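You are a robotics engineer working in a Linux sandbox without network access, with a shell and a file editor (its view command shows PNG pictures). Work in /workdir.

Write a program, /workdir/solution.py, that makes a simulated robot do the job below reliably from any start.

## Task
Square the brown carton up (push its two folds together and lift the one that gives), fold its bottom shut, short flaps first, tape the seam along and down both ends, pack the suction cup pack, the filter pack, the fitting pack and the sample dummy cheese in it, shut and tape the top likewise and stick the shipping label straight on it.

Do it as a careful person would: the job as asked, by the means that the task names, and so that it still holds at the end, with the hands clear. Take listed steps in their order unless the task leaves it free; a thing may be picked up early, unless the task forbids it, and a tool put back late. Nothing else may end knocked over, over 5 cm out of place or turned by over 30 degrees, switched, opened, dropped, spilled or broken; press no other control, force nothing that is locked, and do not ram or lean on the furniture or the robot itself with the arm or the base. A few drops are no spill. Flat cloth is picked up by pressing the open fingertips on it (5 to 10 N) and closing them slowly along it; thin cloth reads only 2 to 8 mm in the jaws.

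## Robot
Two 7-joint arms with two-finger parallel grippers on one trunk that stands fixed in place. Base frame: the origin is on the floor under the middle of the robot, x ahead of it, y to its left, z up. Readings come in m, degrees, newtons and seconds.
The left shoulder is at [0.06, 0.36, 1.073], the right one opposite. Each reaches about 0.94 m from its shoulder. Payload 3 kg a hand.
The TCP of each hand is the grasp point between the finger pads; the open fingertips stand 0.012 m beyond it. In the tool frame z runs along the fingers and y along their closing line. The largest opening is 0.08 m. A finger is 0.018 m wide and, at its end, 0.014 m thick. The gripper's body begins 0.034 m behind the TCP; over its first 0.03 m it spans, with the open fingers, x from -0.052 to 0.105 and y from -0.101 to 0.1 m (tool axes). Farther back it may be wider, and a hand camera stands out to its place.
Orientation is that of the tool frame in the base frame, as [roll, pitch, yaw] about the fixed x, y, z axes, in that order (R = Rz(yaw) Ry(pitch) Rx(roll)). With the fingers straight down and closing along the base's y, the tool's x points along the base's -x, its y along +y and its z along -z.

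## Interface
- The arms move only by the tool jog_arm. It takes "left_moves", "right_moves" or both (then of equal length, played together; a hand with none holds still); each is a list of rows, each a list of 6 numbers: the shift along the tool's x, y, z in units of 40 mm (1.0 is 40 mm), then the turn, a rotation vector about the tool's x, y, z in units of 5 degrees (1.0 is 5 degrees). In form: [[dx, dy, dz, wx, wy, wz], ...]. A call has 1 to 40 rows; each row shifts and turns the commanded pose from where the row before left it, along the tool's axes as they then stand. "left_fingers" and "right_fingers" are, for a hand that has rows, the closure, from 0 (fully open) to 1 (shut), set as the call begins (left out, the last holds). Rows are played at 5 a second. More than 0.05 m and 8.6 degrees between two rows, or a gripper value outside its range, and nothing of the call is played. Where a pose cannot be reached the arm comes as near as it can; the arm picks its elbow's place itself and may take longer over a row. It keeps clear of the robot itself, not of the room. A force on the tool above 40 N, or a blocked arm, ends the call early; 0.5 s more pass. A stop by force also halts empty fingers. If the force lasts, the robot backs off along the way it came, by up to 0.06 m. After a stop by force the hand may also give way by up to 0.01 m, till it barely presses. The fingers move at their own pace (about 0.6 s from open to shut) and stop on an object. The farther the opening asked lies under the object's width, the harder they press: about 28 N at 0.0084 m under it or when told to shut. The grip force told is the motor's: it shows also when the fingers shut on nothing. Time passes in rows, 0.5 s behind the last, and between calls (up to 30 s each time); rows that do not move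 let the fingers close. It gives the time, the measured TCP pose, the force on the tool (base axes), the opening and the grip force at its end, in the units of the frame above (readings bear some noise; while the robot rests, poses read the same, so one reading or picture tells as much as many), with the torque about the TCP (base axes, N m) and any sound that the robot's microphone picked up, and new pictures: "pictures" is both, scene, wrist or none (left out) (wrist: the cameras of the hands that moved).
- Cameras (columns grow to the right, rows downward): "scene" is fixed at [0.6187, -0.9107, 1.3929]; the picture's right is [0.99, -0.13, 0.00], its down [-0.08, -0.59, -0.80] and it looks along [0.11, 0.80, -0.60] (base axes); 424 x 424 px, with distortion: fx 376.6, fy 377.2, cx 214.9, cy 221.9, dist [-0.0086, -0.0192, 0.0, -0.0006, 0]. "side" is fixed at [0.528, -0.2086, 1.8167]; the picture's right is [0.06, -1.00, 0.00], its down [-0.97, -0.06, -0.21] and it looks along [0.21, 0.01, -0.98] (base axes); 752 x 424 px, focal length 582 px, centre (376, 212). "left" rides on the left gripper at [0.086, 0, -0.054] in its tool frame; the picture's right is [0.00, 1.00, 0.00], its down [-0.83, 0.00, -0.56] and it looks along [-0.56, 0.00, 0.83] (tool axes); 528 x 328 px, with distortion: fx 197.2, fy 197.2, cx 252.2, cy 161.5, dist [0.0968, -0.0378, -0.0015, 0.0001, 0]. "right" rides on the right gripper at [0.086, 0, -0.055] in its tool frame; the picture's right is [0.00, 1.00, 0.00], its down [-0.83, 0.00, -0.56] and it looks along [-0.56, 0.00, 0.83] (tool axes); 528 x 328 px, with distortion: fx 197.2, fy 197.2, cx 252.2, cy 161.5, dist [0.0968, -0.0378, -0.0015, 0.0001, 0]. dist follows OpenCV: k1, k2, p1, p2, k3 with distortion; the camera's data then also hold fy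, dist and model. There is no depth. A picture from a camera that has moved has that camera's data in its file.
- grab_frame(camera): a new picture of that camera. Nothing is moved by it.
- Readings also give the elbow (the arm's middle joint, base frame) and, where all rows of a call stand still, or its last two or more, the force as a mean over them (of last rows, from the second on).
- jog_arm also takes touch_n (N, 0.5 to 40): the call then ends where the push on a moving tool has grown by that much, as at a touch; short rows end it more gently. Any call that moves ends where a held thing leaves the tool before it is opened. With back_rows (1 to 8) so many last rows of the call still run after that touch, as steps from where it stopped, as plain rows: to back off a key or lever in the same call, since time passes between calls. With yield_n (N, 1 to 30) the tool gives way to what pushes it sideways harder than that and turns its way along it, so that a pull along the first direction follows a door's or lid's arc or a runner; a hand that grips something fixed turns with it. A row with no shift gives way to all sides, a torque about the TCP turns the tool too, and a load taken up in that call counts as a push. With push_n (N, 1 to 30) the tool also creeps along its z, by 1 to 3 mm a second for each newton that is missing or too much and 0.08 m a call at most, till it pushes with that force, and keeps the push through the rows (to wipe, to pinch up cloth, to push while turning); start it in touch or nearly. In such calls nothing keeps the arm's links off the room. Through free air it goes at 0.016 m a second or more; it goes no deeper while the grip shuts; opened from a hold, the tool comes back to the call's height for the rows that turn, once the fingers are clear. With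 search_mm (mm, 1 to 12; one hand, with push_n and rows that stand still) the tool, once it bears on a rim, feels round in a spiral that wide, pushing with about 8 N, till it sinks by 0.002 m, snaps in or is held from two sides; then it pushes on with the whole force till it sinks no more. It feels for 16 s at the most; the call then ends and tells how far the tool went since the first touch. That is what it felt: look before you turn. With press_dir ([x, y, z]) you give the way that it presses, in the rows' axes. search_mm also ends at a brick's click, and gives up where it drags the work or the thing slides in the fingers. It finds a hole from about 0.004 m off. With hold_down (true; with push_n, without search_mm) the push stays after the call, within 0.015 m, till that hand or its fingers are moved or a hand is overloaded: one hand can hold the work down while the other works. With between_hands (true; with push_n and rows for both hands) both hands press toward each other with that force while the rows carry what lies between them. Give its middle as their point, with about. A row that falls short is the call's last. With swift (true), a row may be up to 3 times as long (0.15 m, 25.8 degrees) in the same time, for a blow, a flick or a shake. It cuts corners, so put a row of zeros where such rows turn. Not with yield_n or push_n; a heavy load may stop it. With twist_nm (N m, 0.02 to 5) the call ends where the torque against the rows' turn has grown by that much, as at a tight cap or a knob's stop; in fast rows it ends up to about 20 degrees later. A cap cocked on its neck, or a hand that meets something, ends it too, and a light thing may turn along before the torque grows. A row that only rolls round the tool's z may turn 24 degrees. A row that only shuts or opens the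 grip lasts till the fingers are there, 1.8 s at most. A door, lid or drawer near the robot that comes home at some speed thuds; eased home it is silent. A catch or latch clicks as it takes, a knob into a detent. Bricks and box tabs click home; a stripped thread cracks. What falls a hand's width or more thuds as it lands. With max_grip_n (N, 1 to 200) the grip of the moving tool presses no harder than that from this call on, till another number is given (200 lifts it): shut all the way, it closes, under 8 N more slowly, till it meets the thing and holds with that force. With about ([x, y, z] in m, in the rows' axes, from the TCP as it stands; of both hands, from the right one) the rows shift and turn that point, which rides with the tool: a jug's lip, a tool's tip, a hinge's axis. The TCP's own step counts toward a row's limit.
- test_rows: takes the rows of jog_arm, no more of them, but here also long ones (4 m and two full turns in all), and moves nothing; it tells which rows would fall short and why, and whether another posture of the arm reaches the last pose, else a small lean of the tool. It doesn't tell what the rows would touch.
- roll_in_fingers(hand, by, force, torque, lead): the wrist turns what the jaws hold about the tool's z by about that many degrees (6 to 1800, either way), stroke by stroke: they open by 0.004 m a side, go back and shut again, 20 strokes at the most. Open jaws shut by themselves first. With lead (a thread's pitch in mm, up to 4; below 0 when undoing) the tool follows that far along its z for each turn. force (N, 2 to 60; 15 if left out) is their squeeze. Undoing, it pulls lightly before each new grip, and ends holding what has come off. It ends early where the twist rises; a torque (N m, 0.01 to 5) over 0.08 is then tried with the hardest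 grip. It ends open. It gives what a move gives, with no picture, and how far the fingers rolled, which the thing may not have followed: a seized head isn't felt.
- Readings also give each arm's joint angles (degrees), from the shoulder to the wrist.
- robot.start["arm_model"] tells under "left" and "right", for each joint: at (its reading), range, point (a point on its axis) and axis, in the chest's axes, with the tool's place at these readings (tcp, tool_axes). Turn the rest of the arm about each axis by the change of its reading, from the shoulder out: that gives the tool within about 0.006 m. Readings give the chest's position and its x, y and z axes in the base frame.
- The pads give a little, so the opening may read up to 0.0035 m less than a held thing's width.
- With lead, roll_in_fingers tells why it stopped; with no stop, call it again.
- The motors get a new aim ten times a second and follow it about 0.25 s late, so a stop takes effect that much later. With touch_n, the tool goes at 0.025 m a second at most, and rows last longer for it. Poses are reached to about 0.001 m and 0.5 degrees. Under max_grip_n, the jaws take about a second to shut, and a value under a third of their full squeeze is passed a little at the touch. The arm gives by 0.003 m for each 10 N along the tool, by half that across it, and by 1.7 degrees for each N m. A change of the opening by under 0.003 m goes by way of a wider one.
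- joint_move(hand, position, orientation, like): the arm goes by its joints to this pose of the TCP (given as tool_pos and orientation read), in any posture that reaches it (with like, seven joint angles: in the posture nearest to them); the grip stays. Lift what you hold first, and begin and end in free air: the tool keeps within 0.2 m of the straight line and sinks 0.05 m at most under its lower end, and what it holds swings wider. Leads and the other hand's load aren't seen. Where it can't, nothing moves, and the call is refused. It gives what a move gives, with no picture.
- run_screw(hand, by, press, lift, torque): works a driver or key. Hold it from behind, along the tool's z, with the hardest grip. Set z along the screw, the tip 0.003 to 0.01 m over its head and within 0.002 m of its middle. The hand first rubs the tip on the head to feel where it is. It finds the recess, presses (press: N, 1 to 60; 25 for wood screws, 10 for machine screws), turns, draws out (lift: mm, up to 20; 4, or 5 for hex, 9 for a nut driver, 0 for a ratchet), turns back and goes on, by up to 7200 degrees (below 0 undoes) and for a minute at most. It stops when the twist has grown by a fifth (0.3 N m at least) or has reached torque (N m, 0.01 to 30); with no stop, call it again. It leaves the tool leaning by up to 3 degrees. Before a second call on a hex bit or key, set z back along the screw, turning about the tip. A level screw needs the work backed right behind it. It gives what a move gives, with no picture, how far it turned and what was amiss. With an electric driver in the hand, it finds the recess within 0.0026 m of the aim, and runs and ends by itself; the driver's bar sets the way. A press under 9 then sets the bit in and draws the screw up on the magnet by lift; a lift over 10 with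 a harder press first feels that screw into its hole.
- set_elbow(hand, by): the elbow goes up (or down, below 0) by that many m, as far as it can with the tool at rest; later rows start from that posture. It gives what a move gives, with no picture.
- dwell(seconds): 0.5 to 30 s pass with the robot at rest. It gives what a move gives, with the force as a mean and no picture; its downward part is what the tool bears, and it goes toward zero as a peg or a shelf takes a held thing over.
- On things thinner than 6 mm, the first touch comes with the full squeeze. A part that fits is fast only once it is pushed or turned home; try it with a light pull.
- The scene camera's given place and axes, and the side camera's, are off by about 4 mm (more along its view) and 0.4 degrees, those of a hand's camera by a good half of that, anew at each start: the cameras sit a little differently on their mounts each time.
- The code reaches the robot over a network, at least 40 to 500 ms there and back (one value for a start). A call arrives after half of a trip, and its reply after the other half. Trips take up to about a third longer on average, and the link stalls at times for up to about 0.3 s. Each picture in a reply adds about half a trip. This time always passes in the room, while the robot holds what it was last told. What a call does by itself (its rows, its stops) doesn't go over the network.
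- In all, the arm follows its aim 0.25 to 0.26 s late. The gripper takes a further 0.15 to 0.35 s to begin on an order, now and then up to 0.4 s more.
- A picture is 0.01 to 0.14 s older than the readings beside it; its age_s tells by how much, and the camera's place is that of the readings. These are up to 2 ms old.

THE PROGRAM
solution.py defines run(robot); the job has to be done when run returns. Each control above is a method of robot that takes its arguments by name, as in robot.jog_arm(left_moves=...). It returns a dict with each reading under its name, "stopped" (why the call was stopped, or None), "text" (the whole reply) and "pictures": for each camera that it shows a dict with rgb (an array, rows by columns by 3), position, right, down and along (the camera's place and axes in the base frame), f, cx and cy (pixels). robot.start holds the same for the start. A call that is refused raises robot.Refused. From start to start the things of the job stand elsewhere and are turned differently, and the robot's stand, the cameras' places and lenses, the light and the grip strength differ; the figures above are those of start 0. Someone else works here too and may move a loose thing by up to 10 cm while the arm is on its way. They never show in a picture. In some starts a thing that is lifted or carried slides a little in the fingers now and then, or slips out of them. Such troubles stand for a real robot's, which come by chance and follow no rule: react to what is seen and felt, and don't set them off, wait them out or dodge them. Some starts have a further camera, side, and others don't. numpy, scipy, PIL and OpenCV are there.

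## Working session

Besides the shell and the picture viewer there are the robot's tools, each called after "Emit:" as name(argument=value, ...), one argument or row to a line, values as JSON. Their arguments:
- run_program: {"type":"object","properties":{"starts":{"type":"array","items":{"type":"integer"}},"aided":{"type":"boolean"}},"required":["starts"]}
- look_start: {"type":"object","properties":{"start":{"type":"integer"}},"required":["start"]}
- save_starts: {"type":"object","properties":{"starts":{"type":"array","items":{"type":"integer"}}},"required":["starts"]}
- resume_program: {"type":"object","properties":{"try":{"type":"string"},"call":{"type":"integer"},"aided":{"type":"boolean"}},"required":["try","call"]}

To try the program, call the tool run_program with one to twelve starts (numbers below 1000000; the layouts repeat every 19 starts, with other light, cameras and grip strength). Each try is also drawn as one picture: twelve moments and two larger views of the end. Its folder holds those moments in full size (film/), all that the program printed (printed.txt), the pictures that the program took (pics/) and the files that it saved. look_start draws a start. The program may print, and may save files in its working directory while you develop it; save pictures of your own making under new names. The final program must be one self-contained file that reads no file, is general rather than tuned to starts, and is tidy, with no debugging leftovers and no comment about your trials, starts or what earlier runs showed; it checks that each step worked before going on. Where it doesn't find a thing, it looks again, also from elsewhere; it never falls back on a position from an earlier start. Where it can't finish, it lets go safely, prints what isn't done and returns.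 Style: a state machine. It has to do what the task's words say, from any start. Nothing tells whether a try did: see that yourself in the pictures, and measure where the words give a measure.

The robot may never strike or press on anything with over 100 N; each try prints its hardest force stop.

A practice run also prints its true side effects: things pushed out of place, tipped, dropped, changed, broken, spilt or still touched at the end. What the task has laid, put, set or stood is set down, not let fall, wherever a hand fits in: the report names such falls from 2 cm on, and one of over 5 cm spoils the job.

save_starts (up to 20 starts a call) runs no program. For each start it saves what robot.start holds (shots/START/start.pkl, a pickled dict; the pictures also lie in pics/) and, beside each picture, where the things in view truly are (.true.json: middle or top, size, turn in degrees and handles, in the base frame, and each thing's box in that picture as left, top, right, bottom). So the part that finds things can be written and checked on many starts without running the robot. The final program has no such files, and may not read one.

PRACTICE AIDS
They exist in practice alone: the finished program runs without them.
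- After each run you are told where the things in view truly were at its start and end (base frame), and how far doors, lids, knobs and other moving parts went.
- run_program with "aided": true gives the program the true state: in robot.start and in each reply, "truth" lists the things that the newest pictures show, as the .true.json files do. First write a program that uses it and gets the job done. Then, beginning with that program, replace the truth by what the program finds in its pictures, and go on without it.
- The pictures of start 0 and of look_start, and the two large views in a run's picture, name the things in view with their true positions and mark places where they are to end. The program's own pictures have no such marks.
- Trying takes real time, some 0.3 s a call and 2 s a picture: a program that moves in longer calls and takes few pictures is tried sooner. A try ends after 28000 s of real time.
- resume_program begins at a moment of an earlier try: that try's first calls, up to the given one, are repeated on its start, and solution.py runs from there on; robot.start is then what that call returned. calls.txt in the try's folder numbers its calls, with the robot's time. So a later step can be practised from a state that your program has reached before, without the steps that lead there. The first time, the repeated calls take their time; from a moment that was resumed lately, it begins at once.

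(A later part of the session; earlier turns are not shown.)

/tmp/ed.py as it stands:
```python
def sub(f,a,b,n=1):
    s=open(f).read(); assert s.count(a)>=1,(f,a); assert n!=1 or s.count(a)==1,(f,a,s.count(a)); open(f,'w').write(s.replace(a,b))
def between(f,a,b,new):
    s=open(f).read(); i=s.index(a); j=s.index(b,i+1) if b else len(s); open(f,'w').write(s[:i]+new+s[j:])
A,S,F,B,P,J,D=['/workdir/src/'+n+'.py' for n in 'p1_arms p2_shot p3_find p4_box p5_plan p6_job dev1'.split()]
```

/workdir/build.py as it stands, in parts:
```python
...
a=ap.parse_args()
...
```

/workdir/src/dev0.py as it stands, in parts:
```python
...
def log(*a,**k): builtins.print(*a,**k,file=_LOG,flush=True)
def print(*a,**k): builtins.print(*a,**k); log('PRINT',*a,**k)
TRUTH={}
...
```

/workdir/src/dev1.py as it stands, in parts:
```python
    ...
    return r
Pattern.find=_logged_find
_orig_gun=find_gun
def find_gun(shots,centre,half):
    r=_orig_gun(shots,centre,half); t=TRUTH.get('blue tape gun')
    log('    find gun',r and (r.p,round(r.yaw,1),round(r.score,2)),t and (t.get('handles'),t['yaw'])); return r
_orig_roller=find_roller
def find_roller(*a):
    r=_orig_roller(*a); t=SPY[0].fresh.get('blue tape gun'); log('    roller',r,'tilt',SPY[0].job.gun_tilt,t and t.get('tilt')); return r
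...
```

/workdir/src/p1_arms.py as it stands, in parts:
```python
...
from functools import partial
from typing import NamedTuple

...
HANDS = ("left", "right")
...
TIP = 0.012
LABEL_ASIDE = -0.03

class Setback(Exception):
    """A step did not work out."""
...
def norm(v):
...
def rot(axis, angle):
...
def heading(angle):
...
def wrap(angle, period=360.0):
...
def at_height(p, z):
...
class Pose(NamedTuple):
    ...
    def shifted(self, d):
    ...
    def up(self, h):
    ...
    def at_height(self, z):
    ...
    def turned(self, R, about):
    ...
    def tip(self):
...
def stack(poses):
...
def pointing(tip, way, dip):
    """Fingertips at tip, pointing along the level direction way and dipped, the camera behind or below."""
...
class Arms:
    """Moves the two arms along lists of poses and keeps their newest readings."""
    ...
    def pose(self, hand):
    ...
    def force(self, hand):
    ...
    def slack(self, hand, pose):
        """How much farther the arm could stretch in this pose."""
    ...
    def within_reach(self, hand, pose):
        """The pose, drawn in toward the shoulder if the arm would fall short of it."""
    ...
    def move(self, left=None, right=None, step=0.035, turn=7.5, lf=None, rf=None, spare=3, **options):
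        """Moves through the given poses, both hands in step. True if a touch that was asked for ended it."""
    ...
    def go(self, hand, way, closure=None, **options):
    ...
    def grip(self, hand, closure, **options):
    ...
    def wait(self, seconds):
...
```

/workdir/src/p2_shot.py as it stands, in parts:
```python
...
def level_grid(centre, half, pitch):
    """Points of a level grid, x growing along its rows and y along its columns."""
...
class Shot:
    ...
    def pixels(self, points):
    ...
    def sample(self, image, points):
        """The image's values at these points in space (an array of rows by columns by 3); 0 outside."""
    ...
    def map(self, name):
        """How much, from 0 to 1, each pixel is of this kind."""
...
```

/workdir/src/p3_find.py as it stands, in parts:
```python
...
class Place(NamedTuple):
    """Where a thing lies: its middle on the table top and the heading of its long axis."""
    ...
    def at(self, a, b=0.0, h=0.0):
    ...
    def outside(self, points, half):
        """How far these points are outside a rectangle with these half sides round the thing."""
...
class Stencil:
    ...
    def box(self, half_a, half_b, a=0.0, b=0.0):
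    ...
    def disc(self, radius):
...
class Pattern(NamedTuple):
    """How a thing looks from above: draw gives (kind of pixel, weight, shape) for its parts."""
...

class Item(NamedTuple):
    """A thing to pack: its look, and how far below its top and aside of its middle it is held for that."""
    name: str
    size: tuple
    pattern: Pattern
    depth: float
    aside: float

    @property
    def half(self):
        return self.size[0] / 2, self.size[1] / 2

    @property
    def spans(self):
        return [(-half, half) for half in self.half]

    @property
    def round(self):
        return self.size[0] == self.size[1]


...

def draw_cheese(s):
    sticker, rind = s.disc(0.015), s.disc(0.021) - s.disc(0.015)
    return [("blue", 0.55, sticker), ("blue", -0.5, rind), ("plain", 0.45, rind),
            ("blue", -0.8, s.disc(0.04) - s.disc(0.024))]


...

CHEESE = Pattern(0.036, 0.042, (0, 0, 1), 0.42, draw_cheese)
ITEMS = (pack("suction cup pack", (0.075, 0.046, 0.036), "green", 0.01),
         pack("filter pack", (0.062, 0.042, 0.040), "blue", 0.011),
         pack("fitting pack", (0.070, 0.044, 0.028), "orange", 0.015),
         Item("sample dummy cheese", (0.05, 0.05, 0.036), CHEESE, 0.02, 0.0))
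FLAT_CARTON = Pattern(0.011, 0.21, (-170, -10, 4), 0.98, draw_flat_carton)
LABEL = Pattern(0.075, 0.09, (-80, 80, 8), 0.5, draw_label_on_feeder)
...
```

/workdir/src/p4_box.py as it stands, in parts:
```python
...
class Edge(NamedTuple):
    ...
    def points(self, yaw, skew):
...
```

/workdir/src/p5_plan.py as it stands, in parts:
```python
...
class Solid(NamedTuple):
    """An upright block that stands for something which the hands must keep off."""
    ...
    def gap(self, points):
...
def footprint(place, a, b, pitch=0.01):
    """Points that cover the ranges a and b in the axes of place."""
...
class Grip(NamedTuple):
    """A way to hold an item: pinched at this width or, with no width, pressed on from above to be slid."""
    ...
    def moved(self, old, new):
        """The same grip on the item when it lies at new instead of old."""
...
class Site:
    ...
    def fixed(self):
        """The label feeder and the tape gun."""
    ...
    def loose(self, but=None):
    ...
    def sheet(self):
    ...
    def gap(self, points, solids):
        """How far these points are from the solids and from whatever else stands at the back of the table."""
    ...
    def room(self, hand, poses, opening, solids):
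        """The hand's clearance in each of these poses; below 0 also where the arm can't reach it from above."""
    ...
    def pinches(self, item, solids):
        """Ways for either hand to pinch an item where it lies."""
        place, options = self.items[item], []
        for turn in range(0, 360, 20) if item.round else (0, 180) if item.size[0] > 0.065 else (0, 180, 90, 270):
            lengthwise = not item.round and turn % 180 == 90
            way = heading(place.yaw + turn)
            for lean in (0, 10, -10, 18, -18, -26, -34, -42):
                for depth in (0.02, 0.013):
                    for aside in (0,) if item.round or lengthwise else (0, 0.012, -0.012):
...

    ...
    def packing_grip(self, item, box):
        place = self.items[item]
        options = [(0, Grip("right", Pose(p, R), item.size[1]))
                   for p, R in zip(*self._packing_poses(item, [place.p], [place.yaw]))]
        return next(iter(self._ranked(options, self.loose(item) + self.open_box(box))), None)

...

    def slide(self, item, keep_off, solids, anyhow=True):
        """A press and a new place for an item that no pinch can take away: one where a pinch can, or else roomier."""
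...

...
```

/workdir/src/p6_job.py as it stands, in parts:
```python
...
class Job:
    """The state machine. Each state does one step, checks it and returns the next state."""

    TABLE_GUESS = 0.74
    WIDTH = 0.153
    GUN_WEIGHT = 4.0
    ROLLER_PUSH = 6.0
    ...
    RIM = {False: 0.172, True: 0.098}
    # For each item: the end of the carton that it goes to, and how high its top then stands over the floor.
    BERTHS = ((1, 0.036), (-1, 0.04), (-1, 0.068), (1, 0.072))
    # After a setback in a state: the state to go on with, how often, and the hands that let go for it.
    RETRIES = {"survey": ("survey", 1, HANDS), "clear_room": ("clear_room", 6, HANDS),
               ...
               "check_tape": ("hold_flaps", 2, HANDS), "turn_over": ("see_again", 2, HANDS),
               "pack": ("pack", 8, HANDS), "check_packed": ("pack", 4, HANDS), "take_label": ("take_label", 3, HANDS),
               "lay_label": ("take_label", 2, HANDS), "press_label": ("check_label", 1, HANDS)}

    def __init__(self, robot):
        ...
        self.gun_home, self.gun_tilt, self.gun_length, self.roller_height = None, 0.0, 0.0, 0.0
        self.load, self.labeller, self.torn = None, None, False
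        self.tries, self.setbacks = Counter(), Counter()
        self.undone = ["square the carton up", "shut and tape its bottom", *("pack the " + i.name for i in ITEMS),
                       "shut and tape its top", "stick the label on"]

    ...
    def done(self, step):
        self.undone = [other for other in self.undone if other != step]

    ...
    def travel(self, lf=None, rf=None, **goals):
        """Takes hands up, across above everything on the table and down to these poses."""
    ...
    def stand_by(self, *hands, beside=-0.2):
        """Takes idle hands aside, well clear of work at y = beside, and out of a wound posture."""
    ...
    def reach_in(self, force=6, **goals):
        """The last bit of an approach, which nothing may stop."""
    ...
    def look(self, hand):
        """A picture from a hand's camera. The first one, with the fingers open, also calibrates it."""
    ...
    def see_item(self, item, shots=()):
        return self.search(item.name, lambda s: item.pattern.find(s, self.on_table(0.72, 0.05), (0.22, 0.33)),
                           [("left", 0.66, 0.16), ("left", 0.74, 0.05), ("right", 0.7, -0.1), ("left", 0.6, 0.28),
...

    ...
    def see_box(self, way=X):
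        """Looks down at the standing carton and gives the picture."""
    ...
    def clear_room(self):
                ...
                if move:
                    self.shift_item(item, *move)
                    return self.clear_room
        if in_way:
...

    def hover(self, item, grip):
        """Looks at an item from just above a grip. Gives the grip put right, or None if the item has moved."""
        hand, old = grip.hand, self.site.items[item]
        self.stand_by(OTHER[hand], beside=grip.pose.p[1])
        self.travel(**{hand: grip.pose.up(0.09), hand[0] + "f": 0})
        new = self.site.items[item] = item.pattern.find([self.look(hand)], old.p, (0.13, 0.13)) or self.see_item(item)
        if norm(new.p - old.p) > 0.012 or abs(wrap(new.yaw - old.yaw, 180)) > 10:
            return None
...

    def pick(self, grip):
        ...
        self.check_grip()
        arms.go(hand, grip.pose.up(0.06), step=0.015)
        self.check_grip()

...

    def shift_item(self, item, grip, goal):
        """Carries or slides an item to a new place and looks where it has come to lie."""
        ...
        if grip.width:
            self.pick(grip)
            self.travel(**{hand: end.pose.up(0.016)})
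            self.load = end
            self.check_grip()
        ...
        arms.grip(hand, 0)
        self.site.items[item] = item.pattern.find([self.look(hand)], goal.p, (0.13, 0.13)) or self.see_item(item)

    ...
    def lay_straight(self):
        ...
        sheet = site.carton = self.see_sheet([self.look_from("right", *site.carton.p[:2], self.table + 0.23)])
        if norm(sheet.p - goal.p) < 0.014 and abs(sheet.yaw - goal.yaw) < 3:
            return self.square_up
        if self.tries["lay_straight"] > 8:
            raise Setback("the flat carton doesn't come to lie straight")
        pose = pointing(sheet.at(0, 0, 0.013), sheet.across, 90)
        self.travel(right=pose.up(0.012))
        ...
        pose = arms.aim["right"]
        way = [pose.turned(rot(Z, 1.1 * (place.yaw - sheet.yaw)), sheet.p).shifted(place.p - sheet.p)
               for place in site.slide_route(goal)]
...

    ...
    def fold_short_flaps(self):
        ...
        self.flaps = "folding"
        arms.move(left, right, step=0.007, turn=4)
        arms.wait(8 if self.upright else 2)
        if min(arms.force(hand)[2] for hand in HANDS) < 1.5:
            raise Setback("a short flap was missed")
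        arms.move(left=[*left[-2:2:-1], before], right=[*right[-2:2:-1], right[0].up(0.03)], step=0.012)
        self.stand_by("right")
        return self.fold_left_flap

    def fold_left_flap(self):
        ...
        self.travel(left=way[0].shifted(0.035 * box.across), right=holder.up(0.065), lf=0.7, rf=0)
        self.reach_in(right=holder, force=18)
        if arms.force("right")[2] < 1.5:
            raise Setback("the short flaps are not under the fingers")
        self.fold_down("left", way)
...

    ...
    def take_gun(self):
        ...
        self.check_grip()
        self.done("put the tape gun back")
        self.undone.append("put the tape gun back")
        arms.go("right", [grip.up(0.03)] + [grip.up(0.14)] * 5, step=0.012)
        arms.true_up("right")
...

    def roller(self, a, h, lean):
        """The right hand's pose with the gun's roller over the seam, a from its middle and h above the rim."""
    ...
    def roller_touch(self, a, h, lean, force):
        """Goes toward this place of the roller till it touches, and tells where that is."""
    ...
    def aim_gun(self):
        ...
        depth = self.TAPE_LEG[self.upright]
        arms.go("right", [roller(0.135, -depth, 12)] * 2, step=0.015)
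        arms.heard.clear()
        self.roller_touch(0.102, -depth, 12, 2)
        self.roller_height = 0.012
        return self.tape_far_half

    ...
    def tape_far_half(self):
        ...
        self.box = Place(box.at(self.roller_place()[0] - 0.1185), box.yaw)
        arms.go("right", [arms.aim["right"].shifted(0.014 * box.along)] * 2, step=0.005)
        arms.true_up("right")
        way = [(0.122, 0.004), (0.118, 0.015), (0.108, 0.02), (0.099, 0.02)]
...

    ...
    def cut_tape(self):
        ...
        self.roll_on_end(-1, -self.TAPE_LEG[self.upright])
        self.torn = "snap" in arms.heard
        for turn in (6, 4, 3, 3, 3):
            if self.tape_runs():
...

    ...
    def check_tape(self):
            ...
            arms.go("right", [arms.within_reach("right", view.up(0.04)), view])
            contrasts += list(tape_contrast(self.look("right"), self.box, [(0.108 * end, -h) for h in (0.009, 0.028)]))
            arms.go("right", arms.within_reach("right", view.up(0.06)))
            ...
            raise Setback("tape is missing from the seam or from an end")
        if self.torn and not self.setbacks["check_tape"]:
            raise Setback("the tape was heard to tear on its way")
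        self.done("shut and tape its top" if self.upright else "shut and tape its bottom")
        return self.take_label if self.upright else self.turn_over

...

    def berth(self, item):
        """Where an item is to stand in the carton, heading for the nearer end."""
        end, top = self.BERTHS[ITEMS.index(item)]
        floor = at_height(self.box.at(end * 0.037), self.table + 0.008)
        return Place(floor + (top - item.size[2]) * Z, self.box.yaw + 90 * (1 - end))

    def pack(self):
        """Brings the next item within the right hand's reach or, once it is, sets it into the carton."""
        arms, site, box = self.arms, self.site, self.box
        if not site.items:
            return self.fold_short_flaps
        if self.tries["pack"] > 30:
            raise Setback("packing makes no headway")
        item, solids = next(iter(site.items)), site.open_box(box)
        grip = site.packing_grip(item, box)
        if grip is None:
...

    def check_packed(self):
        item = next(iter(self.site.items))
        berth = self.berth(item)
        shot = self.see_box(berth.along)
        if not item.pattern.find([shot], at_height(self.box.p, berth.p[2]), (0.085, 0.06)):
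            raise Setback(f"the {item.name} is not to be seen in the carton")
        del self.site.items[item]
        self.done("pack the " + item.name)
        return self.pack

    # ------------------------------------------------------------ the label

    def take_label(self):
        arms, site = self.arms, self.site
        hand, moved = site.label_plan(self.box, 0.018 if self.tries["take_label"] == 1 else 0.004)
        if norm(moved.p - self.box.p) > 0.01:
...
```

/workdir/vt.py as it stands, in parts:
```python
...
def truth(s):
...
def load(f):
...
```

```bash
cd /workdir; cp -r src src_bak_0300; python3 - <<'E'
exec(open('/tmp/ed.py').read())
between(F,'class Item(NamedTuple):','def draw_cheese','''class Item:
    """A thing to pack. For that it is held depth below its top and aside of its middle."""

    def __init__(self, name, size, depth, aside, draw):
        self.name, self.depth, self.aside = name, depth, aside
        self.size = self.upright = size
        self.pattern = Pattern(size[2], *((0.042, (0, 0, 1)) if self.round else (0.075, (0, 170, 10))), 0.42, draw)

    @property
    def half(self):
        return self.size[0] / 2, self.size[1] / 2

    @property
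    def spans(self):
        return [(-half, half) for half in self.half]

    @property
    def round(self):
        return self.size[0] == self.size[1]

    @property
    def on_end(self):
        return self.size[2] > self.size[0]

    def find(self, shots, centre, half):
        """Its place within half (x, y) of centre, or None. Its size becomes the one with which it lies there."""
        place = self.pattern.find(shots, centre, half)
        tumbled = (not place or place.score < 0.7) and self.find_tumbled(shots, centre, half)
        if place or tumbled:
            place, self.size = tumbled or (place, self.upright)
        return place


class Cheese(Item):
    """A round, speckled thing with a blue sticker on its top."""

    def __init__(self, name):
        super().__init__(name, (0.05, 0.05, 0.036), 0.02, 0.0, draw_cheese)

    def find_tumbled(self, shots, centre, half):
        place = self.pattern._replace(height=0.028, least=0.72, draw=draw_bare_cheese).find(shots, centre, half)
        return place and (place, self.upright)

    def glimpsed(self, shot, points):
        return False


class Pack(Item):
    """A coloured box with a white label on its top."""

    def __init__(self, name, size, tint, depth):
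        super().__init__(name, size, depth, 0.006, partial(draw_pack, size, tint))
        self.tint = tint

    def find_tumbled(self, shots, centre, half):
        """The place and the size, whichever face is up, that best fit the outline of a patch of its colour."""
        ways = np.array([heading(k)[:2] for k in range(0, 360, 10)]).T
        length, width, height = self.upright
        fits = []
        for shot in shots:
            patches = cv2.findContours((shot.map(self.tint) > 0.6).astype(np.uint8), cv2.RETR_EXTERNAL, 1)[0]
            for seen in [(patch[:, 0] @ ways).max(axis=0) + 0.8 for patch in patches if cv2.contourArea(patch) > 500]:
                def misfit(guess, size):
                    place = Place(centre + (*guess[:2], 0), guess[2])
                    corners = [place.at(*np.multiply(size, k)) for k in product((-0.5, 0.5), (-0.5, 0.5), (0, 1))]
                    return ((shot.pixels(corners) @ ways).max(axis=0) - seen) / np.mean(seen)

                for size, yaw in product((self.upright, (length, height, width), (width, height, length)), (0, 60, 120)):
                    fit = least_squares(misfit, (0, 0, yaw), x_scale=(0.001, 0.001, 2), args=(size,), max_nfev=20)
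                    if np.all(np.abs(fit.x[:2]) < half):
                        fits.append((np.sqrt(np.mean(fit.fun ** 2)), Place(centre + (*fit.x[:2], 0), fit.x[2]), size))
        error, place, size = min(fits, key=lambda fit: fit[0], default=(1, None, None))
        self.debug = sorted((round(f[0], 3), f[2]) for f in fits)
        return (place, size) if error < 0.05 else None

    def glimpsed(self, shot, points):
        """Whether its colour shows at some of these points."""
        return shot.sample(shot.map(self.tint), points).mean() > 0.02


def draw_pack(size, tint, s):
    label = s.box(0.45 * size[0], 0.29 * size[1])
    border = s.box(size[0] / 2, size[1] / 2) - label
    around = s.box(size[0] / 2 + 0.03, size[1] / 2 + 0.03) - s.box(size[0] / 2 + 0.02, size[1] / 2 + 0.02)
    return [(tint, 0.5, border), ("plain", -0.5, border), ("plain", 0.5, label), (tint, -0.5, label),
            ("wood", -0.15, label), ("plain", -0.2, around)]


def draw_bare_cheese(s):
    rind, around = s.disc(0.02), s.disc(0.042) - s.disc(0.032)
    return [("plain", 1.0, rind), ("plain", -0.8, around), *((tint, -1.0, s.disc(0.025)) for tint in ("green", "blue", "orange"))]


''')
between(F,'CHEESE = Pattern','FLAT_CARTON = Pattern','''ITEMS = (Pack("suction cup pack", (0.075, 0.046, 0.036), "green", 0.01),
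         Pack("filter pack", (0.062, 0.042, 0.040), "blue", 0.011),
         Pack("fitting pack", (0.070, 0.044, 0.028), "orange", 0.015),
         Cheese("sample dummy cheese"))
''')
sub(A,'from typing import NamedTuple','from itertools import product\nfrom typing import NamedTuple')
E
cat > /tmp/t.py <<'E'
exec(open('/workdir/vt.py').read())
import time
fs=[f for d in sorted(glob.glob('/workdir/runs/052_start*')) for f in sorted(glob.glob(d+'/shot_*_[lr]*.pkl'))]
n=0
for f in fs:
    p=pickle.load(open(f,'rb'))
    if 'hover' not in p['caller']: continue
    n+=1
    if n%2 and 'start60' not in f: continue
    S=load(f); tip=S.tool.tip
    for it in ITEMS[:3]:
        t=S.truth.get(it.name)
        if not t or norm((np.array(t['centre'])-tip)[:2])>.12: continue
        t0=time.time(); r=it.find_tumbled([S],at_height(tip,.74),(.13,.13))
        best={}
        for e,s in it.debug: best.setdefault(s,e)
        print(f[14:],it.name[:3],'d%.2f'%norm((np.array(t['centre'])-tip)[:2]),'tilt',t['tilt'],r and (r[1]==it.upright,np.round(1000*(r[0].p-t['centre'])[:2],1),round(wrap(r[0].yaw-t['yaw'],180),1)),[float(x) for x in best.values()],'%.1fs'%(time.time()-t0))
E
python3 - < /tmp/t.py | sed 's/np.float64//g' | cut -c1-170 | head -100
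```

```text
052_start59/shot_163_right.pkl fil d0.01 tilt 0 (True, array([-0.2,  1.3]), (-0.1)) [0.038, 0.04, 0.054] 0.5s
052_start59/shot_190_right.pkl fit d0.00 tilt 0 (True, array([-0.5,  0.6]), (0.4)) [0.017, 0.105, 0.119] 0.2s
052_start60/shot_013_left.pkl fil d0.00 tilt 0 (True, array([-1.3, -0.9]), (0.4)) [0.037, 0.04, 0.058] 0.2s
052_start60/shot_013_left.pkl fit d0.12 tilt 0 (True, array([-0.3,  0.2]), (-0.1)) [0.033, 0.095, 0.185] 0.3s
052_start60/shot_022_left.pkl fil d0.08 tilt 0 (True, array([-2.5, -0.3]), (0.4)) [0.043, 0.049, 0.145] 0.4s
052_start60/shot_022_left.pkl fit d0.12 tilt 0 (True, array([0. , 0.5]), (-0.1)) [0.031, 0.098, 0.183] 0.4s
052_start60/shot_024_left.pkl fil d0.00 tilt 0 (True, array([-1.2, -0.6]), (-0.1)) [0.045, 0.048, 0.068] 0.4s
052_start60/shot_024_left.pkl fit d0.10 tilt 0 None [0.066, 0.099, 0.11] 0.4s
052_start60/shot_050_left.pkl fil d0.11 tilt 0 (True, array([ 2.4, -0.7]), (-1.0)) [0.04, 0.051, 0.197] 0.9s
052_start60/shot_050_left.pkl fit d0.00 tilt 0 (True, array([1., 0.]), (-0.1)) [0.015, 0.105, 0.119] 0.3s
052_start60/shot_194_left.pkl suc d0.00 tilt 0 (True, array([ 1. , -0.3]), (0.3)) [0.027, 0.074, 0.084] 0.3s
052_start60/shot_205_left.pkl suc d0.07 tilt 90 (False, array([ 1.3, -0.3]), (0.6)) [0.019, 0.042, 0.154] 0.4s
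052_start60/shot_207_left.pkl suc d0.01 tilt 90 (False, array([ 0.3, -0.4]), (-0.5)) [0.027, 0.069, 0.084] 0.3s
052_start60/shot_218_left.pkl suc d0.01 tilt 90 (False, array([0.9, 0.3]), (-1.0)) [0.026, 0.061, 0.081] 0.4s
052_start60/shot_229_left.pkl suc d0.00 tilt 90 (False, array([0.8, 0.3]), (-0.4)) [0.024, 0.063, 0.08] 0.3s
052_start60/shot_240_left.pkl suc d0.01 tilt 90 (False, array([ 0.5, -0.3]), (-0.8)) [0.027, 0.063, 0.079] 0.4s
052_start60/shot_251_left.pkl suc d0.01 tilt 90 (False, array([0.6, 0.2]), (0.0)) [0.029, 0.065, 0.077] 0.3s
052_start60/shot_262_left.pkl suc d0.01 tilt 90 (False, array([0.2, 0.8]), (-0.6)) [0.033, 0.061, 0.083] 0.3s
052_start60/shot_273_left.pkl suc d0.00 tilt 90 (False, array([0.4, 0.3]), (-0.5)) [0.033, 0.064, 0.088] 0.4s
052_start60/shot_284_left.pkl suc d0.00 tilt 90 (False, array([0.2, 0.2]), (-1.0)) [0.031, 0.063, 0.087] 0.3s
052_start61/shot_013_left.pkl suc d0.01 tilt 0 (True, array([-0.3, -1.6]), (-0.3)) [0.039, 0.054, 0.12] 0.3s
052_start67/shot_165_left.pkl suc d0.00 tilt 0 (True, array([ 0. , -1.3]), (0.1)) [0.022, 0.08, 0.187] 0.4s
052_start67/shot_191_right.pkl fil d0.01 tilt 0 (True, array([0.8, 0.5]), (-0.5)) [0.043, 0.045, 0.06] 0.3s
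052_start67/shot_218_right.pkl fit d0.01 tilt 0 (True, array([-0.1,  0.4]), (-0.6)) [0.022, 0.108, 0.122] 0.3s
052_start71/shot_022_left.pkl fil d0.08 tilt 0 None [0.067, 0.072, 0.169] 0.4s
052_start71/shot_036_left.pkl fit d0.00 tilt 0 (True, array([-0.4, -0.3]), (-0.0)) [0.025, 0.095, 0.138] 0.3s
052_start71/shot_195_right.pkl fil d0.01 tilt 0 (True, array([-0.1, -0.3]), (0.2)) [0.042, 0.043, 0.054] 0.7s
052_start72/shot_171_right.pkl suc d0.01 tilt 0 (True, array([ 0.1, -1.1]), (0.1)) [0.035, 0.07, 0.077] 0.3s
052_start72/shot_198_right.pkl fit d0.01 tilt 0 (True, array([ 0.5, -0.2]), (0.6)) [0.025, 0.116, 0.126] 0.3s
052_start73/shot_025_left.pkl fil d0.11 tilt 0 None [0.276, 0.28, 0.282] 0.5s
052_start73/shot_025_left.pkl fit d0.00 tilt 0 (True, array([-0.1,  0.3]), (0.6)) [0.016, 0.103, 0.122] 0.3s
052_start75/shot_189_right.pkl fil d0.01 tilt 0 None [0.051, 0.052, 0.064] 0.3s
052_start75/shot_189_right.pkl fit d0.11 tilt 0 (True, array([-1., -1.]), (0.1)) [0.024, 0.057, 0.153] 0.4s
052_start76/shot_027_left.pkl fil d0.09 tilt 0 None [0.489, 0.512, 0.518] 0.9s
052_start76/shot_027_left.pkl fit d0.02 tilt 0 (True, array([1.5, 0.4]), (-0.1)) [0.014, 0.051, 0.136] 0.3s
052_start76/shot_045_left.pkl suc d0.12 tilt 0 None [1.37, 1.378, 1.411] 0.5s
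052_start76/shot_045_left.pkl fit d0.00 tilt 0 (True, array([ 0.3, -0.4]), (-0.3)) [0.017, 0.101, 0.116] 0.4s
052_start76/shot_222_right.pkl fil d0.01 tilt 0 (True, array([ 1.1, -0.4]), (-0.3)) [0.036, 0.038, 0.055] 0.8s
```

```bash
cd /workdir; python3 - <<'E'
exec(open('/tmp/ed.py').read())
sub(F,'''        self.debug = sorted((round(f[0], 3), f[2]) for f in fits)
        return (place, size) if error < 0.05 else None''','''        return (place, size) if error < 0.07 else None''')
# planner
sub(P,'''        place, options = self.items[item], []
        for turn in range''','''        place, options = self.items[item], []
        if item.on_end:
            return []
        for turn in range''')
sub(P,'''        place = self.items[item]
        options = [(0, Grip("right"''','''        place = self.items[item]
        if item.on_end:
            return None
        options = [(0, Grip("right"''')
sub(P,'''    def slide(self, item, keep_off''','''    def low_way(self, item, grip, goal, solids):
        """Whether an item can be carried straight to goal, just above the other items."""
        old, others = self.items[item], self.loose(item) + solids
        turn = wrap(goal.yaw - old.yaw, 180)
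        places = [Place(old.p + f * (goal.p - old.p), old.yaw + f * turn) for f in np.linspace(0, 1, 12)]
        poses = stack([grip.moved(old, place).pose.up(LIFT) for place in places])
        under = np.vstack([footprint(place, *item.spans) for place in places]) + LIFT * Z
        clear = self.gap(under, self.fixed() + others).min() > 0.008
        return clear and self.room(grip.hand, poses, grip.opening, others).min() > 0

    def slide(self, item, keep_off''')
sub(A,'LABEL_ASIDE = -0.03','LIFT = 0.06\nLABEL_ASIDE = -0.03')
# job
sub(J,'''    # For each item: the end of the carton that it goes to, and how high its top then stands over the floor.
    BERTHS = ((1, 0.036), (-1, 0.04), (-1, 0.068), (1, 0.072))
''','')
sub(J,'"pack": ("pack", 8, HANDS), "check_packed": ("pack", 4, HANDS)','"pack": ("check_packed", 8, HANDS), "check_packed": ("check_packed", 2, HANDS)')
sub(J,'self.load, self.labeller, self.torn = None, None, False','self.load, self.labeller, self.dragged, self.packed = None, None, None, []')
sub(J,'''        self.torn = "snap" in arms.heard
''','')
sub(J,'''        if self.torn and not self.setbacks["check_tape"]:
            raise Setback("the tape was heard to tear on its way")
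''','')
sub(J,'lambda s: item.pattern.find(s, self','lambda s: item.find(s, self')
sub(J,'''                    self.shift_item(item, *move)
                    return self.clear_room''','''                    self.shift_item(item, *move, site.sheet())
                    return self.clear_room''')
sub(J,'''        hand, old = grip.hand, self.site.items[item]
''','''        hand, old, size = grip.hand, self.site.items[item], item.size
''')
sub(J,'''item.pattern.find([self.look(hand)], old.p, (0.13, 0.13)) or self.see_item(item)
        if norm(new.p - old.p) > 0.012 or abs(wrap(new.yaw - old.yaw, 180)) > 10:''','''item.find([self.look(hand)], old.p, (0.13, 0.13)) or self.see_item(item)
        if norm(new.p - old.p) > 0.012 or abs(wrap(new.yaw - old.yaw, 180)) > 10 or item.size != size:''')
sub(J,'arms.go(hand, grip.pose.up(0.06), step=0.015)','arms.go(hand, grip.pose.up(LIFT), step=0.015)')
sub(J,'def shift_item(self, item, grip, goal):','def shift_item(self, item, grip, goal, solids):')
sub(J,'''            self.pick(grip)
            self.travel(**{hand: end.pose.up(0.016)})
''','''            low = self.site.low_way(item, grip, goal, solids)
            self.pick(grip)
            if low:
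                arms.go(hand, [end.pose.up(LIFT), end.pose.up(0.016)], step=0.025)
            else:
                self.travel(**{hand: end.pose.up(0.016)})
''')
sub(J,'item.pattern.find([self.look(hand)], goal.p','item.find([self.look(hand)], goal.p')
sub(J,'''        if norm(sheet.p - goal.p) < 0.014 and abs(sheet.yaw - goal.yaw) < 3:
            return self.square_up
        if self.tries["lay_straight"] > 8:
            raise Setback("the flat carton doesn't come to lie straight")
''','''        if norm(sheet.p - goal.p) < 0.014 and abs(sheet.yaw - goal.yaw) < min(2.5 + 0.5 * self.tries["lay_straight"], 6):
            return self.square_up
        if self.tries["lay_straight"] > 12:
            raise Setback("the flat carton doesn't come to lie straight")
        # The fingers slip on the card, so they turn ahead of it by as much as it lagged the last time.
        followed = np.clip((sheet.yaw - self.dragged[0]) / self.dragged[1], 0.35, 0.9) if self.dragged else 0.9
        turn = (goal.yaw - sheet.yaw) / followed
        self.dragged = (sheet.yaw, turn) if abs(turn) > 4 else None
''')
sub(J,'rot(Z, 1.1 * (place.yaw - sheet.yaw))','rot(Z, (place.yaw - sheet.yaw) / followed)')
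sub(J,'''        arms.move(left, right, step=0.007, turn=4)
        arms.wait(8 if''','''        arms.move(left[:5], right[:5], step=0.007, turn=4)
        arms.move(left[5:], right[5:], step=0.005, turn=4, touch_n=10)
        arms.wait(8 if''')
sub(J,'''        arms.move(left=[*left[-2:2:-1], before], right=[*right[-2:2:-1], right[0].up(0.03)], step=0.012)
        self.stand_by("right")
''','''        arms.move(left[-2:2:-1], right[-2:2:-1], step=0.012)
        arms.go("right", right[0].up(0.03), step=0.012)
        self.stand_by("right")
        arms.go("left", before, step=0.012)
''')
sub(J,'''        self.reach_in(right=holder, force=18)
        if arms.force("right")[2] < 1.5:
''','''        stopped = arms.go("right", holder, touch_n=18, step=0.005)
        if arms.pose("right").tip[2] > box.p[2] if stopped else arms.force("right")[2] < 1.5:
''')
sub(J,'''        arms.go("right", [roller(0.135, -depth, 12)] * 2, step=0.015)
        arms.heard.clear()
        self.roller_touch(0.102, -depth, 12, 2)
''','''        arms.go("right", [roller(0.135, -0.01, 10), roller(0.133, -depth, 4), roller(0.133, -depth, 4)], step=0.015)
        arms.heard.clear()
        self.roller_touch(0.102, -depth, 4, 2)
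''')
sub(J,'''        arms.go("right", [arms.aim["right"].shifted(0.014 * box.along)] * 2, step=0.005)
''','''        arms.go("right", [self.roller(0.133, -0.007, 12)] * 2, step=0.008, turn=3)
''')
sub(J,'''        self.done("put the tape gun back")
        self.undone.append("put the tape gun back")
''','''        self.undone.setdefault("put the tape gun back")
''')
sub(J,'''        self.undone = ["square the carton up", "shut and tape its bottom", *("pack the " + i.name for i in ITEMS),
                       "shut and tape its top", "stick the label on"]''','''        self.undone = dict.fromkeys(["square the carton up", "shut and tape its bottom",
                                     *("pack the " + item.name for item in ITEMS),
                                     "shut and tape its top", "stick the label on"])''')
sub(J,'''        self.undone = [other for other in self.undone if other != step]''','''        self.undone.pop(step, None)''')
between(J,'    def berth(self, item):','    def pack(self):','''    def berth(self, item):
        """Where an item is to stand in the carton: on the floor, else on the pile that it fills best or the lowest."""
        floor, options = self.table + self.FLOOR, []
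        for end in (1, -1):
            place = Place(self.box.at(end * 0.037), self.box.yaw + 90 * (1 - end))
            rim = footprint(place, *item.spans) + item.aside * place.along
            under = [solid for solid in self.packed if solid.place.outside(rim, solid.half).min() < -0.002]
            base, cost = max(under, key=lambda solid: solid.top, default=None), 0
            if base:
                spare = self.box.p[2] - 0.0155 - base.top - item.size[2]
                cost = (spare if spare > 0 else 1 - spare) + 0.5 * (base.place.outside(place.p, base.half) > 0)
            options.append((cost, Place(at_height(place.p, base.top if base else floor), place.yaw)))
        return min(options, key=lambda option: option[0])[1]

''')
sub(J,'    WIDTH = 0.153\n','    WIDTH, FLOOR = 0.153, 0.008\n')
sub(J,'''            self.shift_item(item, *move)
            return self.pack''','''            self.shift_item(item, *move, solids)
            return self.pack''')
between(J,'    def check_packed(self):','    # ------------------------------------------------------------ the label','''    def check_packed(self):
        """Looks whether the item whose turn it is lies in the carton, and notes the room that it takes there."""
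        item = next(iter(self.site.items))
        berth = self.berth(item)
        shot = self.see_box(berth.along)
        floor = at_height(self.box.p, self.table + self.FLOOR)
        place = item.find([shot], at_height(floor, berth.p[2]), (0.085, 0.06)) or item.find([shot], floor, (0.085, 0.06))
        if place or item.glimpsed(shot, level_grid(floor + 0.04 * Z, (0.095, 0.065), 0.003)):
            place = place or berth
            self.packed.append(Solid(place, item.half, place.p[2] + item.size[2]))
            del self.site.items[item]
            self.done("pack the " + item.name)
        return self.pack

''')
sub(J,'for h in (0.009, 0.028)]))','for h in (0.009, 0.028, 0.046)])[:2])')
# harness
sub(D,'''Pattern.find=_logged_find''','''Pattern.find=_logged_find
def _wrap_tumbled(c):
    f=c.find_tumbled
    def g(self,*a):
        r=f(self,*a); t=TRUTH.get(self.name,{}); log('    tumbled',self.name,r and (r[0].p,round(r[0].yaw),round(r[0].score,2),r[1]),'| true',t.get('centre'),t.get('yaw'),t.get('tilt')); return r
    c.find_tumbled=g
_wrap_tumbled(Pack); _wrap_tumbled(Cheese)''')
E
cat > /tmp/inj.py <<'E'

# ---- injected drops (practice only)
_travel=Job.travel; _go=Arms.go; INJ={'n':0}
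def _which(job):
    return int(round(job.robot.start['left_tool_pos'][0]*1e4))
_pick=Job.pick
def _pick_inj(self,grip):
    _pick(self,grip)
    if not self.upright or INJ['n']>=2: return
    item=next(iter(self.site.items)); k=_which(self); want=[ITEMS[k%4],ITEMS[(k//4)%4]]
    if k%2==INJ_PARITY or item not in want or INJ.get(item.name): return
    INJ['n']+=1; INJ[item.name]=1; a=self.arms; h=grip.hand; mode=(k//16+INJ['n'])%3
    log('INJECT',item.name,'mode',mode,h)
    p=a.aim[h]
    if mode==0 and h=='right':
        self.travel(right=pointing(self.box.at(0.02,0.085,0.13),X,90))
    else:
        axis=p.R[:,0] if mode==1 else p.R[:,1]
        q=a.within_reach(h,p.up(0.08)); q2=max([q.turned(rot(axis,s*50),q.p) for s in(1,-1)],key=lambda x:a.slack(h,x))
        a.go(h,[q,q2])
    a.grip(h,0); raise Setback('injected drop')
INJ_PARITY=2
Job.pick=_pick_inj
E
python3 - < /tmp/lint.py; python3 build.py --extra /tmp/inj.py
```

```text
never used __getattr__
2147 lines
```

```bash
cd /workdir; cat > /tmp/t.py <<'E'
exec(open('/workdir/vt.py').read())
for d in sorted(glob.glob('/workdir/runs/05[12]_start*')):
    out=[]
    for f in sorted(glob.glob(d+'/shot_*_right.pkl')):
        p=pickle.load(open(f,'rb'))
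        if not p.get('extra') or p['extra']['state'] not in('check_packed_top','see_again_top'): continue
        S=load(f); b=p['extra']['box'][0]; g=level_grid(at_height(b,.788),(.095,.065),.003)
        bare=ITEMS[3].find_tumbled([S],at_height(b,.748),(.085,.06)),ITEMS[3].find_tumbled([S],at_height(b,.785),(.085,.06))
        out.append('/'.join('%.0f'%(1000*S.sample(S.map(i.tint),g).mean()) for i in ITEMS[:3])+''.join(' B%.2f'%x[0].score for x in bare if x))
    print(d[14:],' | '.join(out))
E
python3 - < /tmp/t.py
```

```text
051_start39 0/0/1 | 71/0/0 | 63/46/1 | 64/0/89 | 28/26/73
051_start41 0/0/1 | 70/0/1 | 63/46/2 | 62/0/91 | 22/26/75
051_start43 0/0/4 | 0/0/4 | 71/0/2 | 63/46/4 | 64/0/88 | 26/26/86
051_start44 0/0/1 | 70/0/0 | 63/45/1 | 63/0/89 | 28/26/76
051_start45 0/0/3 | 73/0/1 | 67/46/4 | 67/6/95 | 26/27/76
051_start46 0/0/1 | 71/0/0 | 63/44/2 | 63/0/89 | 23/26/73
051_start47 0/0/1 | 70/0/0 | 65/48/2 | 65/0/87 | 27/27/74
051_start48 0/0/7 | 75/0/2 | 65/45/6 | 66/0/100 | 31/28/78
051_start49 0/0/2 | 73/0/0 | 68/48/2 | 67/0/95 | 27/26/75
051_start50 0/0/1 | 72/0/0 | 65/47/1 | 65/0/88 | 29/27/73
051_start51 0/0/3 | 73/0/1 | 67/46/6 | 67/4/93 | 26/28/80
051_start57 0/0/5 | 71/0/1 | 65/49/4 | 65/0/94 | 26/27/76
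052_start59 0/0/2 | 73/0/1 | 65/50/4 | 64/0/88 | 25/27/74
052_start60 0/0/6
052_start61 
052_start67 0/0/6 | 74/0/1 | 66/41/3 | 63/1/96 | 27/26/78
052_start71 0/0/8 | 71/0/3 | 63/46/7 | 65/0/90 | 27/26/78
052_start72 0/0/3 | 70/0/1 | 63/44/2 | 62/0/95 | 24/25/74
052_start73 
052_start74 
052_start75 0/0/1 | 69/0/0 | 65/44/1 | 64/0/89 | 24/25/75
052_start76 0/0/3 | 73/0/1 | 65/46/4 | 63/0/96 | 25/27/78
```

Emit:
run_program(
  starts=[61,74,73,71,77,79,81,82,83,84,85,87],
  aided=true,
)

```text
start 61: the program ran to its end; ended at 669 s after 265 calls; force stops 0; side effects: none; picture: runs/053_start61/film.png
truly, at the start (base frame, m): brown carton middle [0.765, -0.155, 0.742], turned -90.0 degrees; suction cup pack middle [0.804, 0.127, 0.758], turned -67.0 degrees; brown carton inside top [0.723, -0.155, 0.818], turned -90.0 degrees; filter pack middle [0.618, 0.145, 0.76], turned 139.0 degrees; fitting pack middle [0.732, 0.249, 0.754], turned -126.0 degrees; sample dummy cheese middle [0.737, 0.01, 0.758], turned -75.0 degrees; shipping label middle [0.92, 0.115, 0.815], turned -90.0 degrees; brown carton back bottom flap middle [0.679, -0.305, 0.751], turned to 0.0 degrees (shut 90.0, open 0.0); brown carton front bottom flap middle [0.679, -0.155, 0.742], turned to 0.0 degrees (shut 90.0, open 0.0); brown carton back wall middle [0.765, -0.305, 0.751], turned to 178.0 degrees (shut 90.0, open 0.0); brown carton left bottom flap middle [0.683, -0.125, 0.748], turned to 0.0 degrees (shut 90.0, open 0.0); brown carton left wall middle [0.765, -0.125, 0.748], turned to 2.0 degrees (shut 90.0, open 0.0); brown carton back top flap middle [0.851, -0.305, 0.751], turned to 0.0 degrees (shut 90.0, open 0.0); brown carton front top flap middle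 [0.851, -0.155, 0.742], turned to 0.0 degrees (shut 90.0, open 0.0); brown carton left top flap middle [0.847, -0.125, 0.748], turned to 0.0 degrees (shut 90.0, open 0.0)
truly, at the end (base frame, m): brown carton middle [0.695, -0.287, 0.864], turned 0.0 degrees; suction cup pack middle [0.755, 0.128, 0.758], turned -66.0 degrees; brown carton inside top [0.695, -0.21, 0.906], turned 0.0 degrees; filter pack middle [0.618, 0.145, 0.76], turned 139.0 degrees; fitting pack middle [0.732, 0.249, 0.754], turned -126.0 degrees; sample dummy cheese middle [0.737, 0.01, 0.758], turned -75.0 degrees; shipping label middle [0.92, 0.115, 0.815], turned -90.0 degrees; blue tape gun middle [0.796, -0.585, 0.769], turned 10.0 degrees; brown carton front bottom flap middle [0.695, -0.249, 0.912], turned to 89.7 degrees (shut 90.0, open 0.0); brown carton back wall middle [0.7, -0.133, 0.864], turned to 91.9 degrees (shut 90.0, open 0.0); brown carton back bottom flap middle [0.7, -0.171, 0.912], turned to 90.1 degrees (shut 90.0, open 0.0); label feeder middle [0.946, 0.115, 0.777], turned -90.0 degrees; brown carton left bottom flap middle [0.629, -0.211, 0.908], turned to 89.8 degrees (shut 90.0, open 0.0); brown carton front top flap middle [0.695, -0.286, 0.778], turned to 1.1 degrees (shut 90.0, open 0.0); brown carton right bottom flap middle [0.766, -0.209, 0.908], turned to 89.8 degrees (shut 90.0, open 0.0); brown carton back top flap middle [0.7, -0.133, 0.778], turned to -0.0 degrees (shut 90.0, open 0.0)
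truly, parts that move: brown carton back bottom flap turns from 90 (shut) to 0 (open) degrees: 0 at the start, -106.7 to 90.3 on the way, 90.1 at the end; brown carton front bottom flap turns from 90 (shut) to 0 (open) degrees: 0 at the start, -108.3 to 90.3 on the way, 89.7 at the end; brown carton back wall turns from 90 (shut) to 0 (open) degrees: 178 at the start, 46.3 to 178 on the way, 91.9 at the end; brown carton left bottom flap turns from 90 (shut) to 0 (open) degrees: 0 at the start, -7 to 105.9 on the way, 89.8 at the end; brown carton left wall turns from 90 (shut) to 0 (open) degrees: 2 at the start, 2 to 133.7 on the way, 88.1 at the end; brown carton back top flap turns from 90 (shut) to 0 (open) degrees: 0 at the start, -2.3 to 5.8 on the way, -0 at the end; brown carton front top flap turns from 90 (shut) to 0 (open) degrees: 0 at the start, -2 to 9.1 on the way, 1.1 at the end; brown carton left top flap turns from 90 (shut) to 0 (open) degrees: 0 at the start, 0 to 0 on the way, 0 at the end
check_tape: tape is missing from the seam or from an end
check_tape: tape is missing from the seam or from an end
check_tape: tape is missing from the seam or from an end
Not done: shut and tape its bottom; pack the suction cup pack; pack the filter pack; pack the fitting pack; pack the sample dummy cheese; shut and tape its top; stick the label on

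start 74: the program ran to its end; ended at 741 s after 282 calls; force stops 0; side effects: none; picture: runs/053_start74/film.png
truly, at the start (base frame, m): brown carton middle [0.681, -0.142, 0.742], turned -52.0 degrees; suction cup pack middle [0.679, 0.108, 0.758], turned -149.0 degrees; brown carton inside top [0.648, -0.168, 0.818], turned -52.0 degrees; filter pack middle [0.581, 0.072, 0.76], turned -57.0 degrees; fitting pack middle [0.727, 0.279, 0.754], turned 126.0 degrees; sample dummy cheese middle [0.794, 0.072, 0.758], turned -120.0 degrees; shipping label middle [0.921, 0.101, 0.815], turned -82.0 degrees; brown carton left bottom flap middle [0.598, -0.169, 0.748], turned to 0.0 degrees (shut 90.0, open 0.0); brown carton front bottom flap middle [0.613, -0.195, 0.742], turned to 0.0 degrees (shut 90.0, open 0.0); brown carton left wall middle [0.663, -0.119, 0.748], turned to 2.0 degrees (shut 90.0, open 0.0); brown carton back bottom flap middle [0.705, -0.314, 0.751], turned to 0.0 degrees (shut 90.0, open 0.0); brown carton right bottom flap middle [0.726, -0.335, 0.744], turned to -0.0 degrees (shut 90.0, open 0.0); brown carton back wall middle [0.773, -0.261, 0.751], turned to 178.0 degrees (shut 90.0, open 0.0); brown carton left top flap middle [0.728, -0.068, 0.748], turned to 0.0 degrees (shut 90.0, open 0.0); brown carton front top flap middle [0.75, -0.09, 0.742], turned to 0.0 degrees (shut 90.0, open 0.0); brown carton back top flap middle [0.841, -0.208, 0.751], turned to 0.0 degrees (shut 90.0, open 0.0)
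truly, at the end (base frame, m): brown carton middle [0.696, -0.274, 0.864], turned 2.0 degrees; suction cup pack middle [0.679, 0.108, 0.758], turned -149.0 degrees; brown carton inside top [0.693, -0.197, 0.906], turned 2.0 degrees; filter pack middle [0.581, 0.072, 0.76], turned -57.0 degrees; fitting pack middle [0.727, 0.279, 0.754], turned 126.0 degrees; sample dummy cheese middle [0.794, 0.072, 0.758], turned -120.0 degrees; shipping label middle [0.921, 0.101, 0.815], turned -82.0 degrees; blue tape gun middle [0.81, -0.511, 0.769], turned 30.0 degrees; brown carton back wall middle [0.696, -0.12, 0.864], turned to 92.0 degrees (shut 90.0, open 0.0); brown carton back bottom flap middle [0.697, -0.158, 0.912], turned to 90.3 degrees (shut 90.0, open 0.0); brown carton front bottom flap middle [0.695, -0.236, 0.912], turned to 90.3 degrees (shut 90.0, open 0.0); brown carton left bottom flap middle [0.627, -0.2, 0.908], turned to 90.0 degrees (shut 90.0, open 0.0); label feeder middle [0.947, 0.104, 0.777], turned -82.0 degrees; brown carton right bottom flap middle [0.765, -0.193, 0.908], turned to 90.0 degrees (shut 90.0, open 0.0); small round dummy cheese middle [0.718, -0.882, 0.771], turned -69.0 degrees; brown carton back top flap middle [0.696, -0.121, 0.778], turned to 1.6 degrees (shut 90.0, open 0.0)
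truly, parts that move: brown carton left bottom flap turns from 90 (shut) to 0 (open) degrees: 0 at the start, -5.8 to 107.1 on the way, 90 at the end; brown carton front bottom flap turns from 90 (shut) to 0 (open) degrees: 0 at the start, -109.2 to 90.3 on the way, 90.3 at the end; brown carton left wall turns from 90 (shut) to 0 (open) degrees: 2 at the start, 2 to 133.1 on the way, 88 at the end; brown carton back bottom flap turns from 90 (shut) to 0 (open) degrees: 0 at the start, -108.1 to 90.3 on the way, 90.3 at the end; brown carton right bottom flap turns from 90 (shut) to 0 (open) degrees: -0 at the start, -1.2 to 111.1 on the way, 90 at the end; brown carton back wall turns from 90 (shut) to 0 (open) degrees: 178 at the start, 46.9 to 178 on the way, 92 at the end; brown carton left top flap turns from 90 (shut) to 0 (open) degrees: 0 at the start, 0 to 0 on the way, 0 at the end; brown carton front top flap turns from 90 (shut) to 0 (open) degrees: 0 at the start, -0.9 to 3.8 on the way, 0.5 at the end
take_gun: stopped in row 17 (right hand): the held thing left the tool; the commanded pose is now the measured one
aim_gun: a pose was out of reach
check_tape: tape is missing from the seam or from an end
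check_tape: tape is missing from the seam or from an end
check_tape: tape is missing from the seam or from an end
Not done: shut and tape its bottom; pack the suction cup pack; pack the filter pack; pack the fitting pack; pack the sample dummy cheese; shut and tape its top; stick the label on

start 73: the program ran to its end; ended at 1038 s after 417 calls; force stops 0; side effects: none; picture: runs/053_start73/film.png
truly, at the start (base frame, m): brown carton middle [0.738, -0.223, 0.742], turned -118.0 degrees; suction cup pack middle [0.696, 0.247, 0.758], turned -66.0 degrees; brown carton inside top [0.7, -0.203, 0.818], turned -118.0 degrees; filter pack middle [0.811, -0.056, 0.76], turned -48.0 degrees; fitting pack middle [0.693, -0.03, 0.754], turned 65.0 degrees; sample dummy cheese middle [0.776, 0.063, 0.758], turned -62.0 degrees; shipping label middle [0.869, 0.128, 0.815], turned -101.0 degrees; brown carton back bottom flap middle [0.592, -0.315, 0.751], turned to 0.0 degrees (shut 90.0, open 0.0); brown carton right bottom flap middle [0.581, -0.344, 0.744], turned to -0.0 degrees (shut 90.0, open 0.0); brown carton back wall middle [0.668, -0.355, 0.751], turned to 178.0 degrees (shut 90.0, open 0.0); brown carton right wall middle [0.654, -0.382, 0.744], turned to 2.0 degrees (shut 90.0, open 0.0); brown carton back top flap middle [0.745, -0.395, 0.751], turned to 0.0 degrees (shut 90.0, open 0.0); brown carton right top flap middle [0.727, -0.42, 0.744], turned to -0.0 degrees (shut 90.0, open 0.0); brown carton front bottom flap middle [0.661, -0.182, 0.742], turned to 0.0 degrees (shut 90.0, open 0.0); brown carton left bottom flap middle [0.679, -0.158, 0.748], turned to 0.0 degrees (shut 90.0, open 0.0); brown carton left wall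 middle [0.752, -0.196, 0.748], turned to 2.0 degrees (shut 90.0, open 0.0)
truly, at the end (base frame, m): brown carton middle [0.694, -0.282, 0.79], turned 180.0 degrees; suction cup pack middle [0.742, -0.206, 0.765], turned 180.0 degrees; brown carton inside top [0.694, -0.205, 0.748], turned 180.0 degrees; filter pack middle [0.655, -0.202, 0.767], turned 0.0 degrees; fitting pack middle [0.651, -0.206, 0.801], turned 0.0 degrees; sample dummy cheese middle [0.728, -0.203, 0.801], turned -99.0 degrees; shipping label middle [0.688, -0.236, 0.84], turned -90.0 degrees; blue tape gun middle [0.744, -0.678, 0.769], turned 23.0 degrees; label feeder middle [0.894, 0.123, 0.777], turned -101.0 degrees; brown carton back top flap middle [0.69, -0.166, 0.838], turned to 90.1 degrees (shut 90.0, open 0.0); brown carton back wall middle [0.691, -0.128, 0.79], turned to 91.6 degrees (shut 90.0, open 0.0); brown carton front top flap middle [0.694, -0.244, 0.838], turned to 90.1 degrees (shut 90.0, open 0.0)
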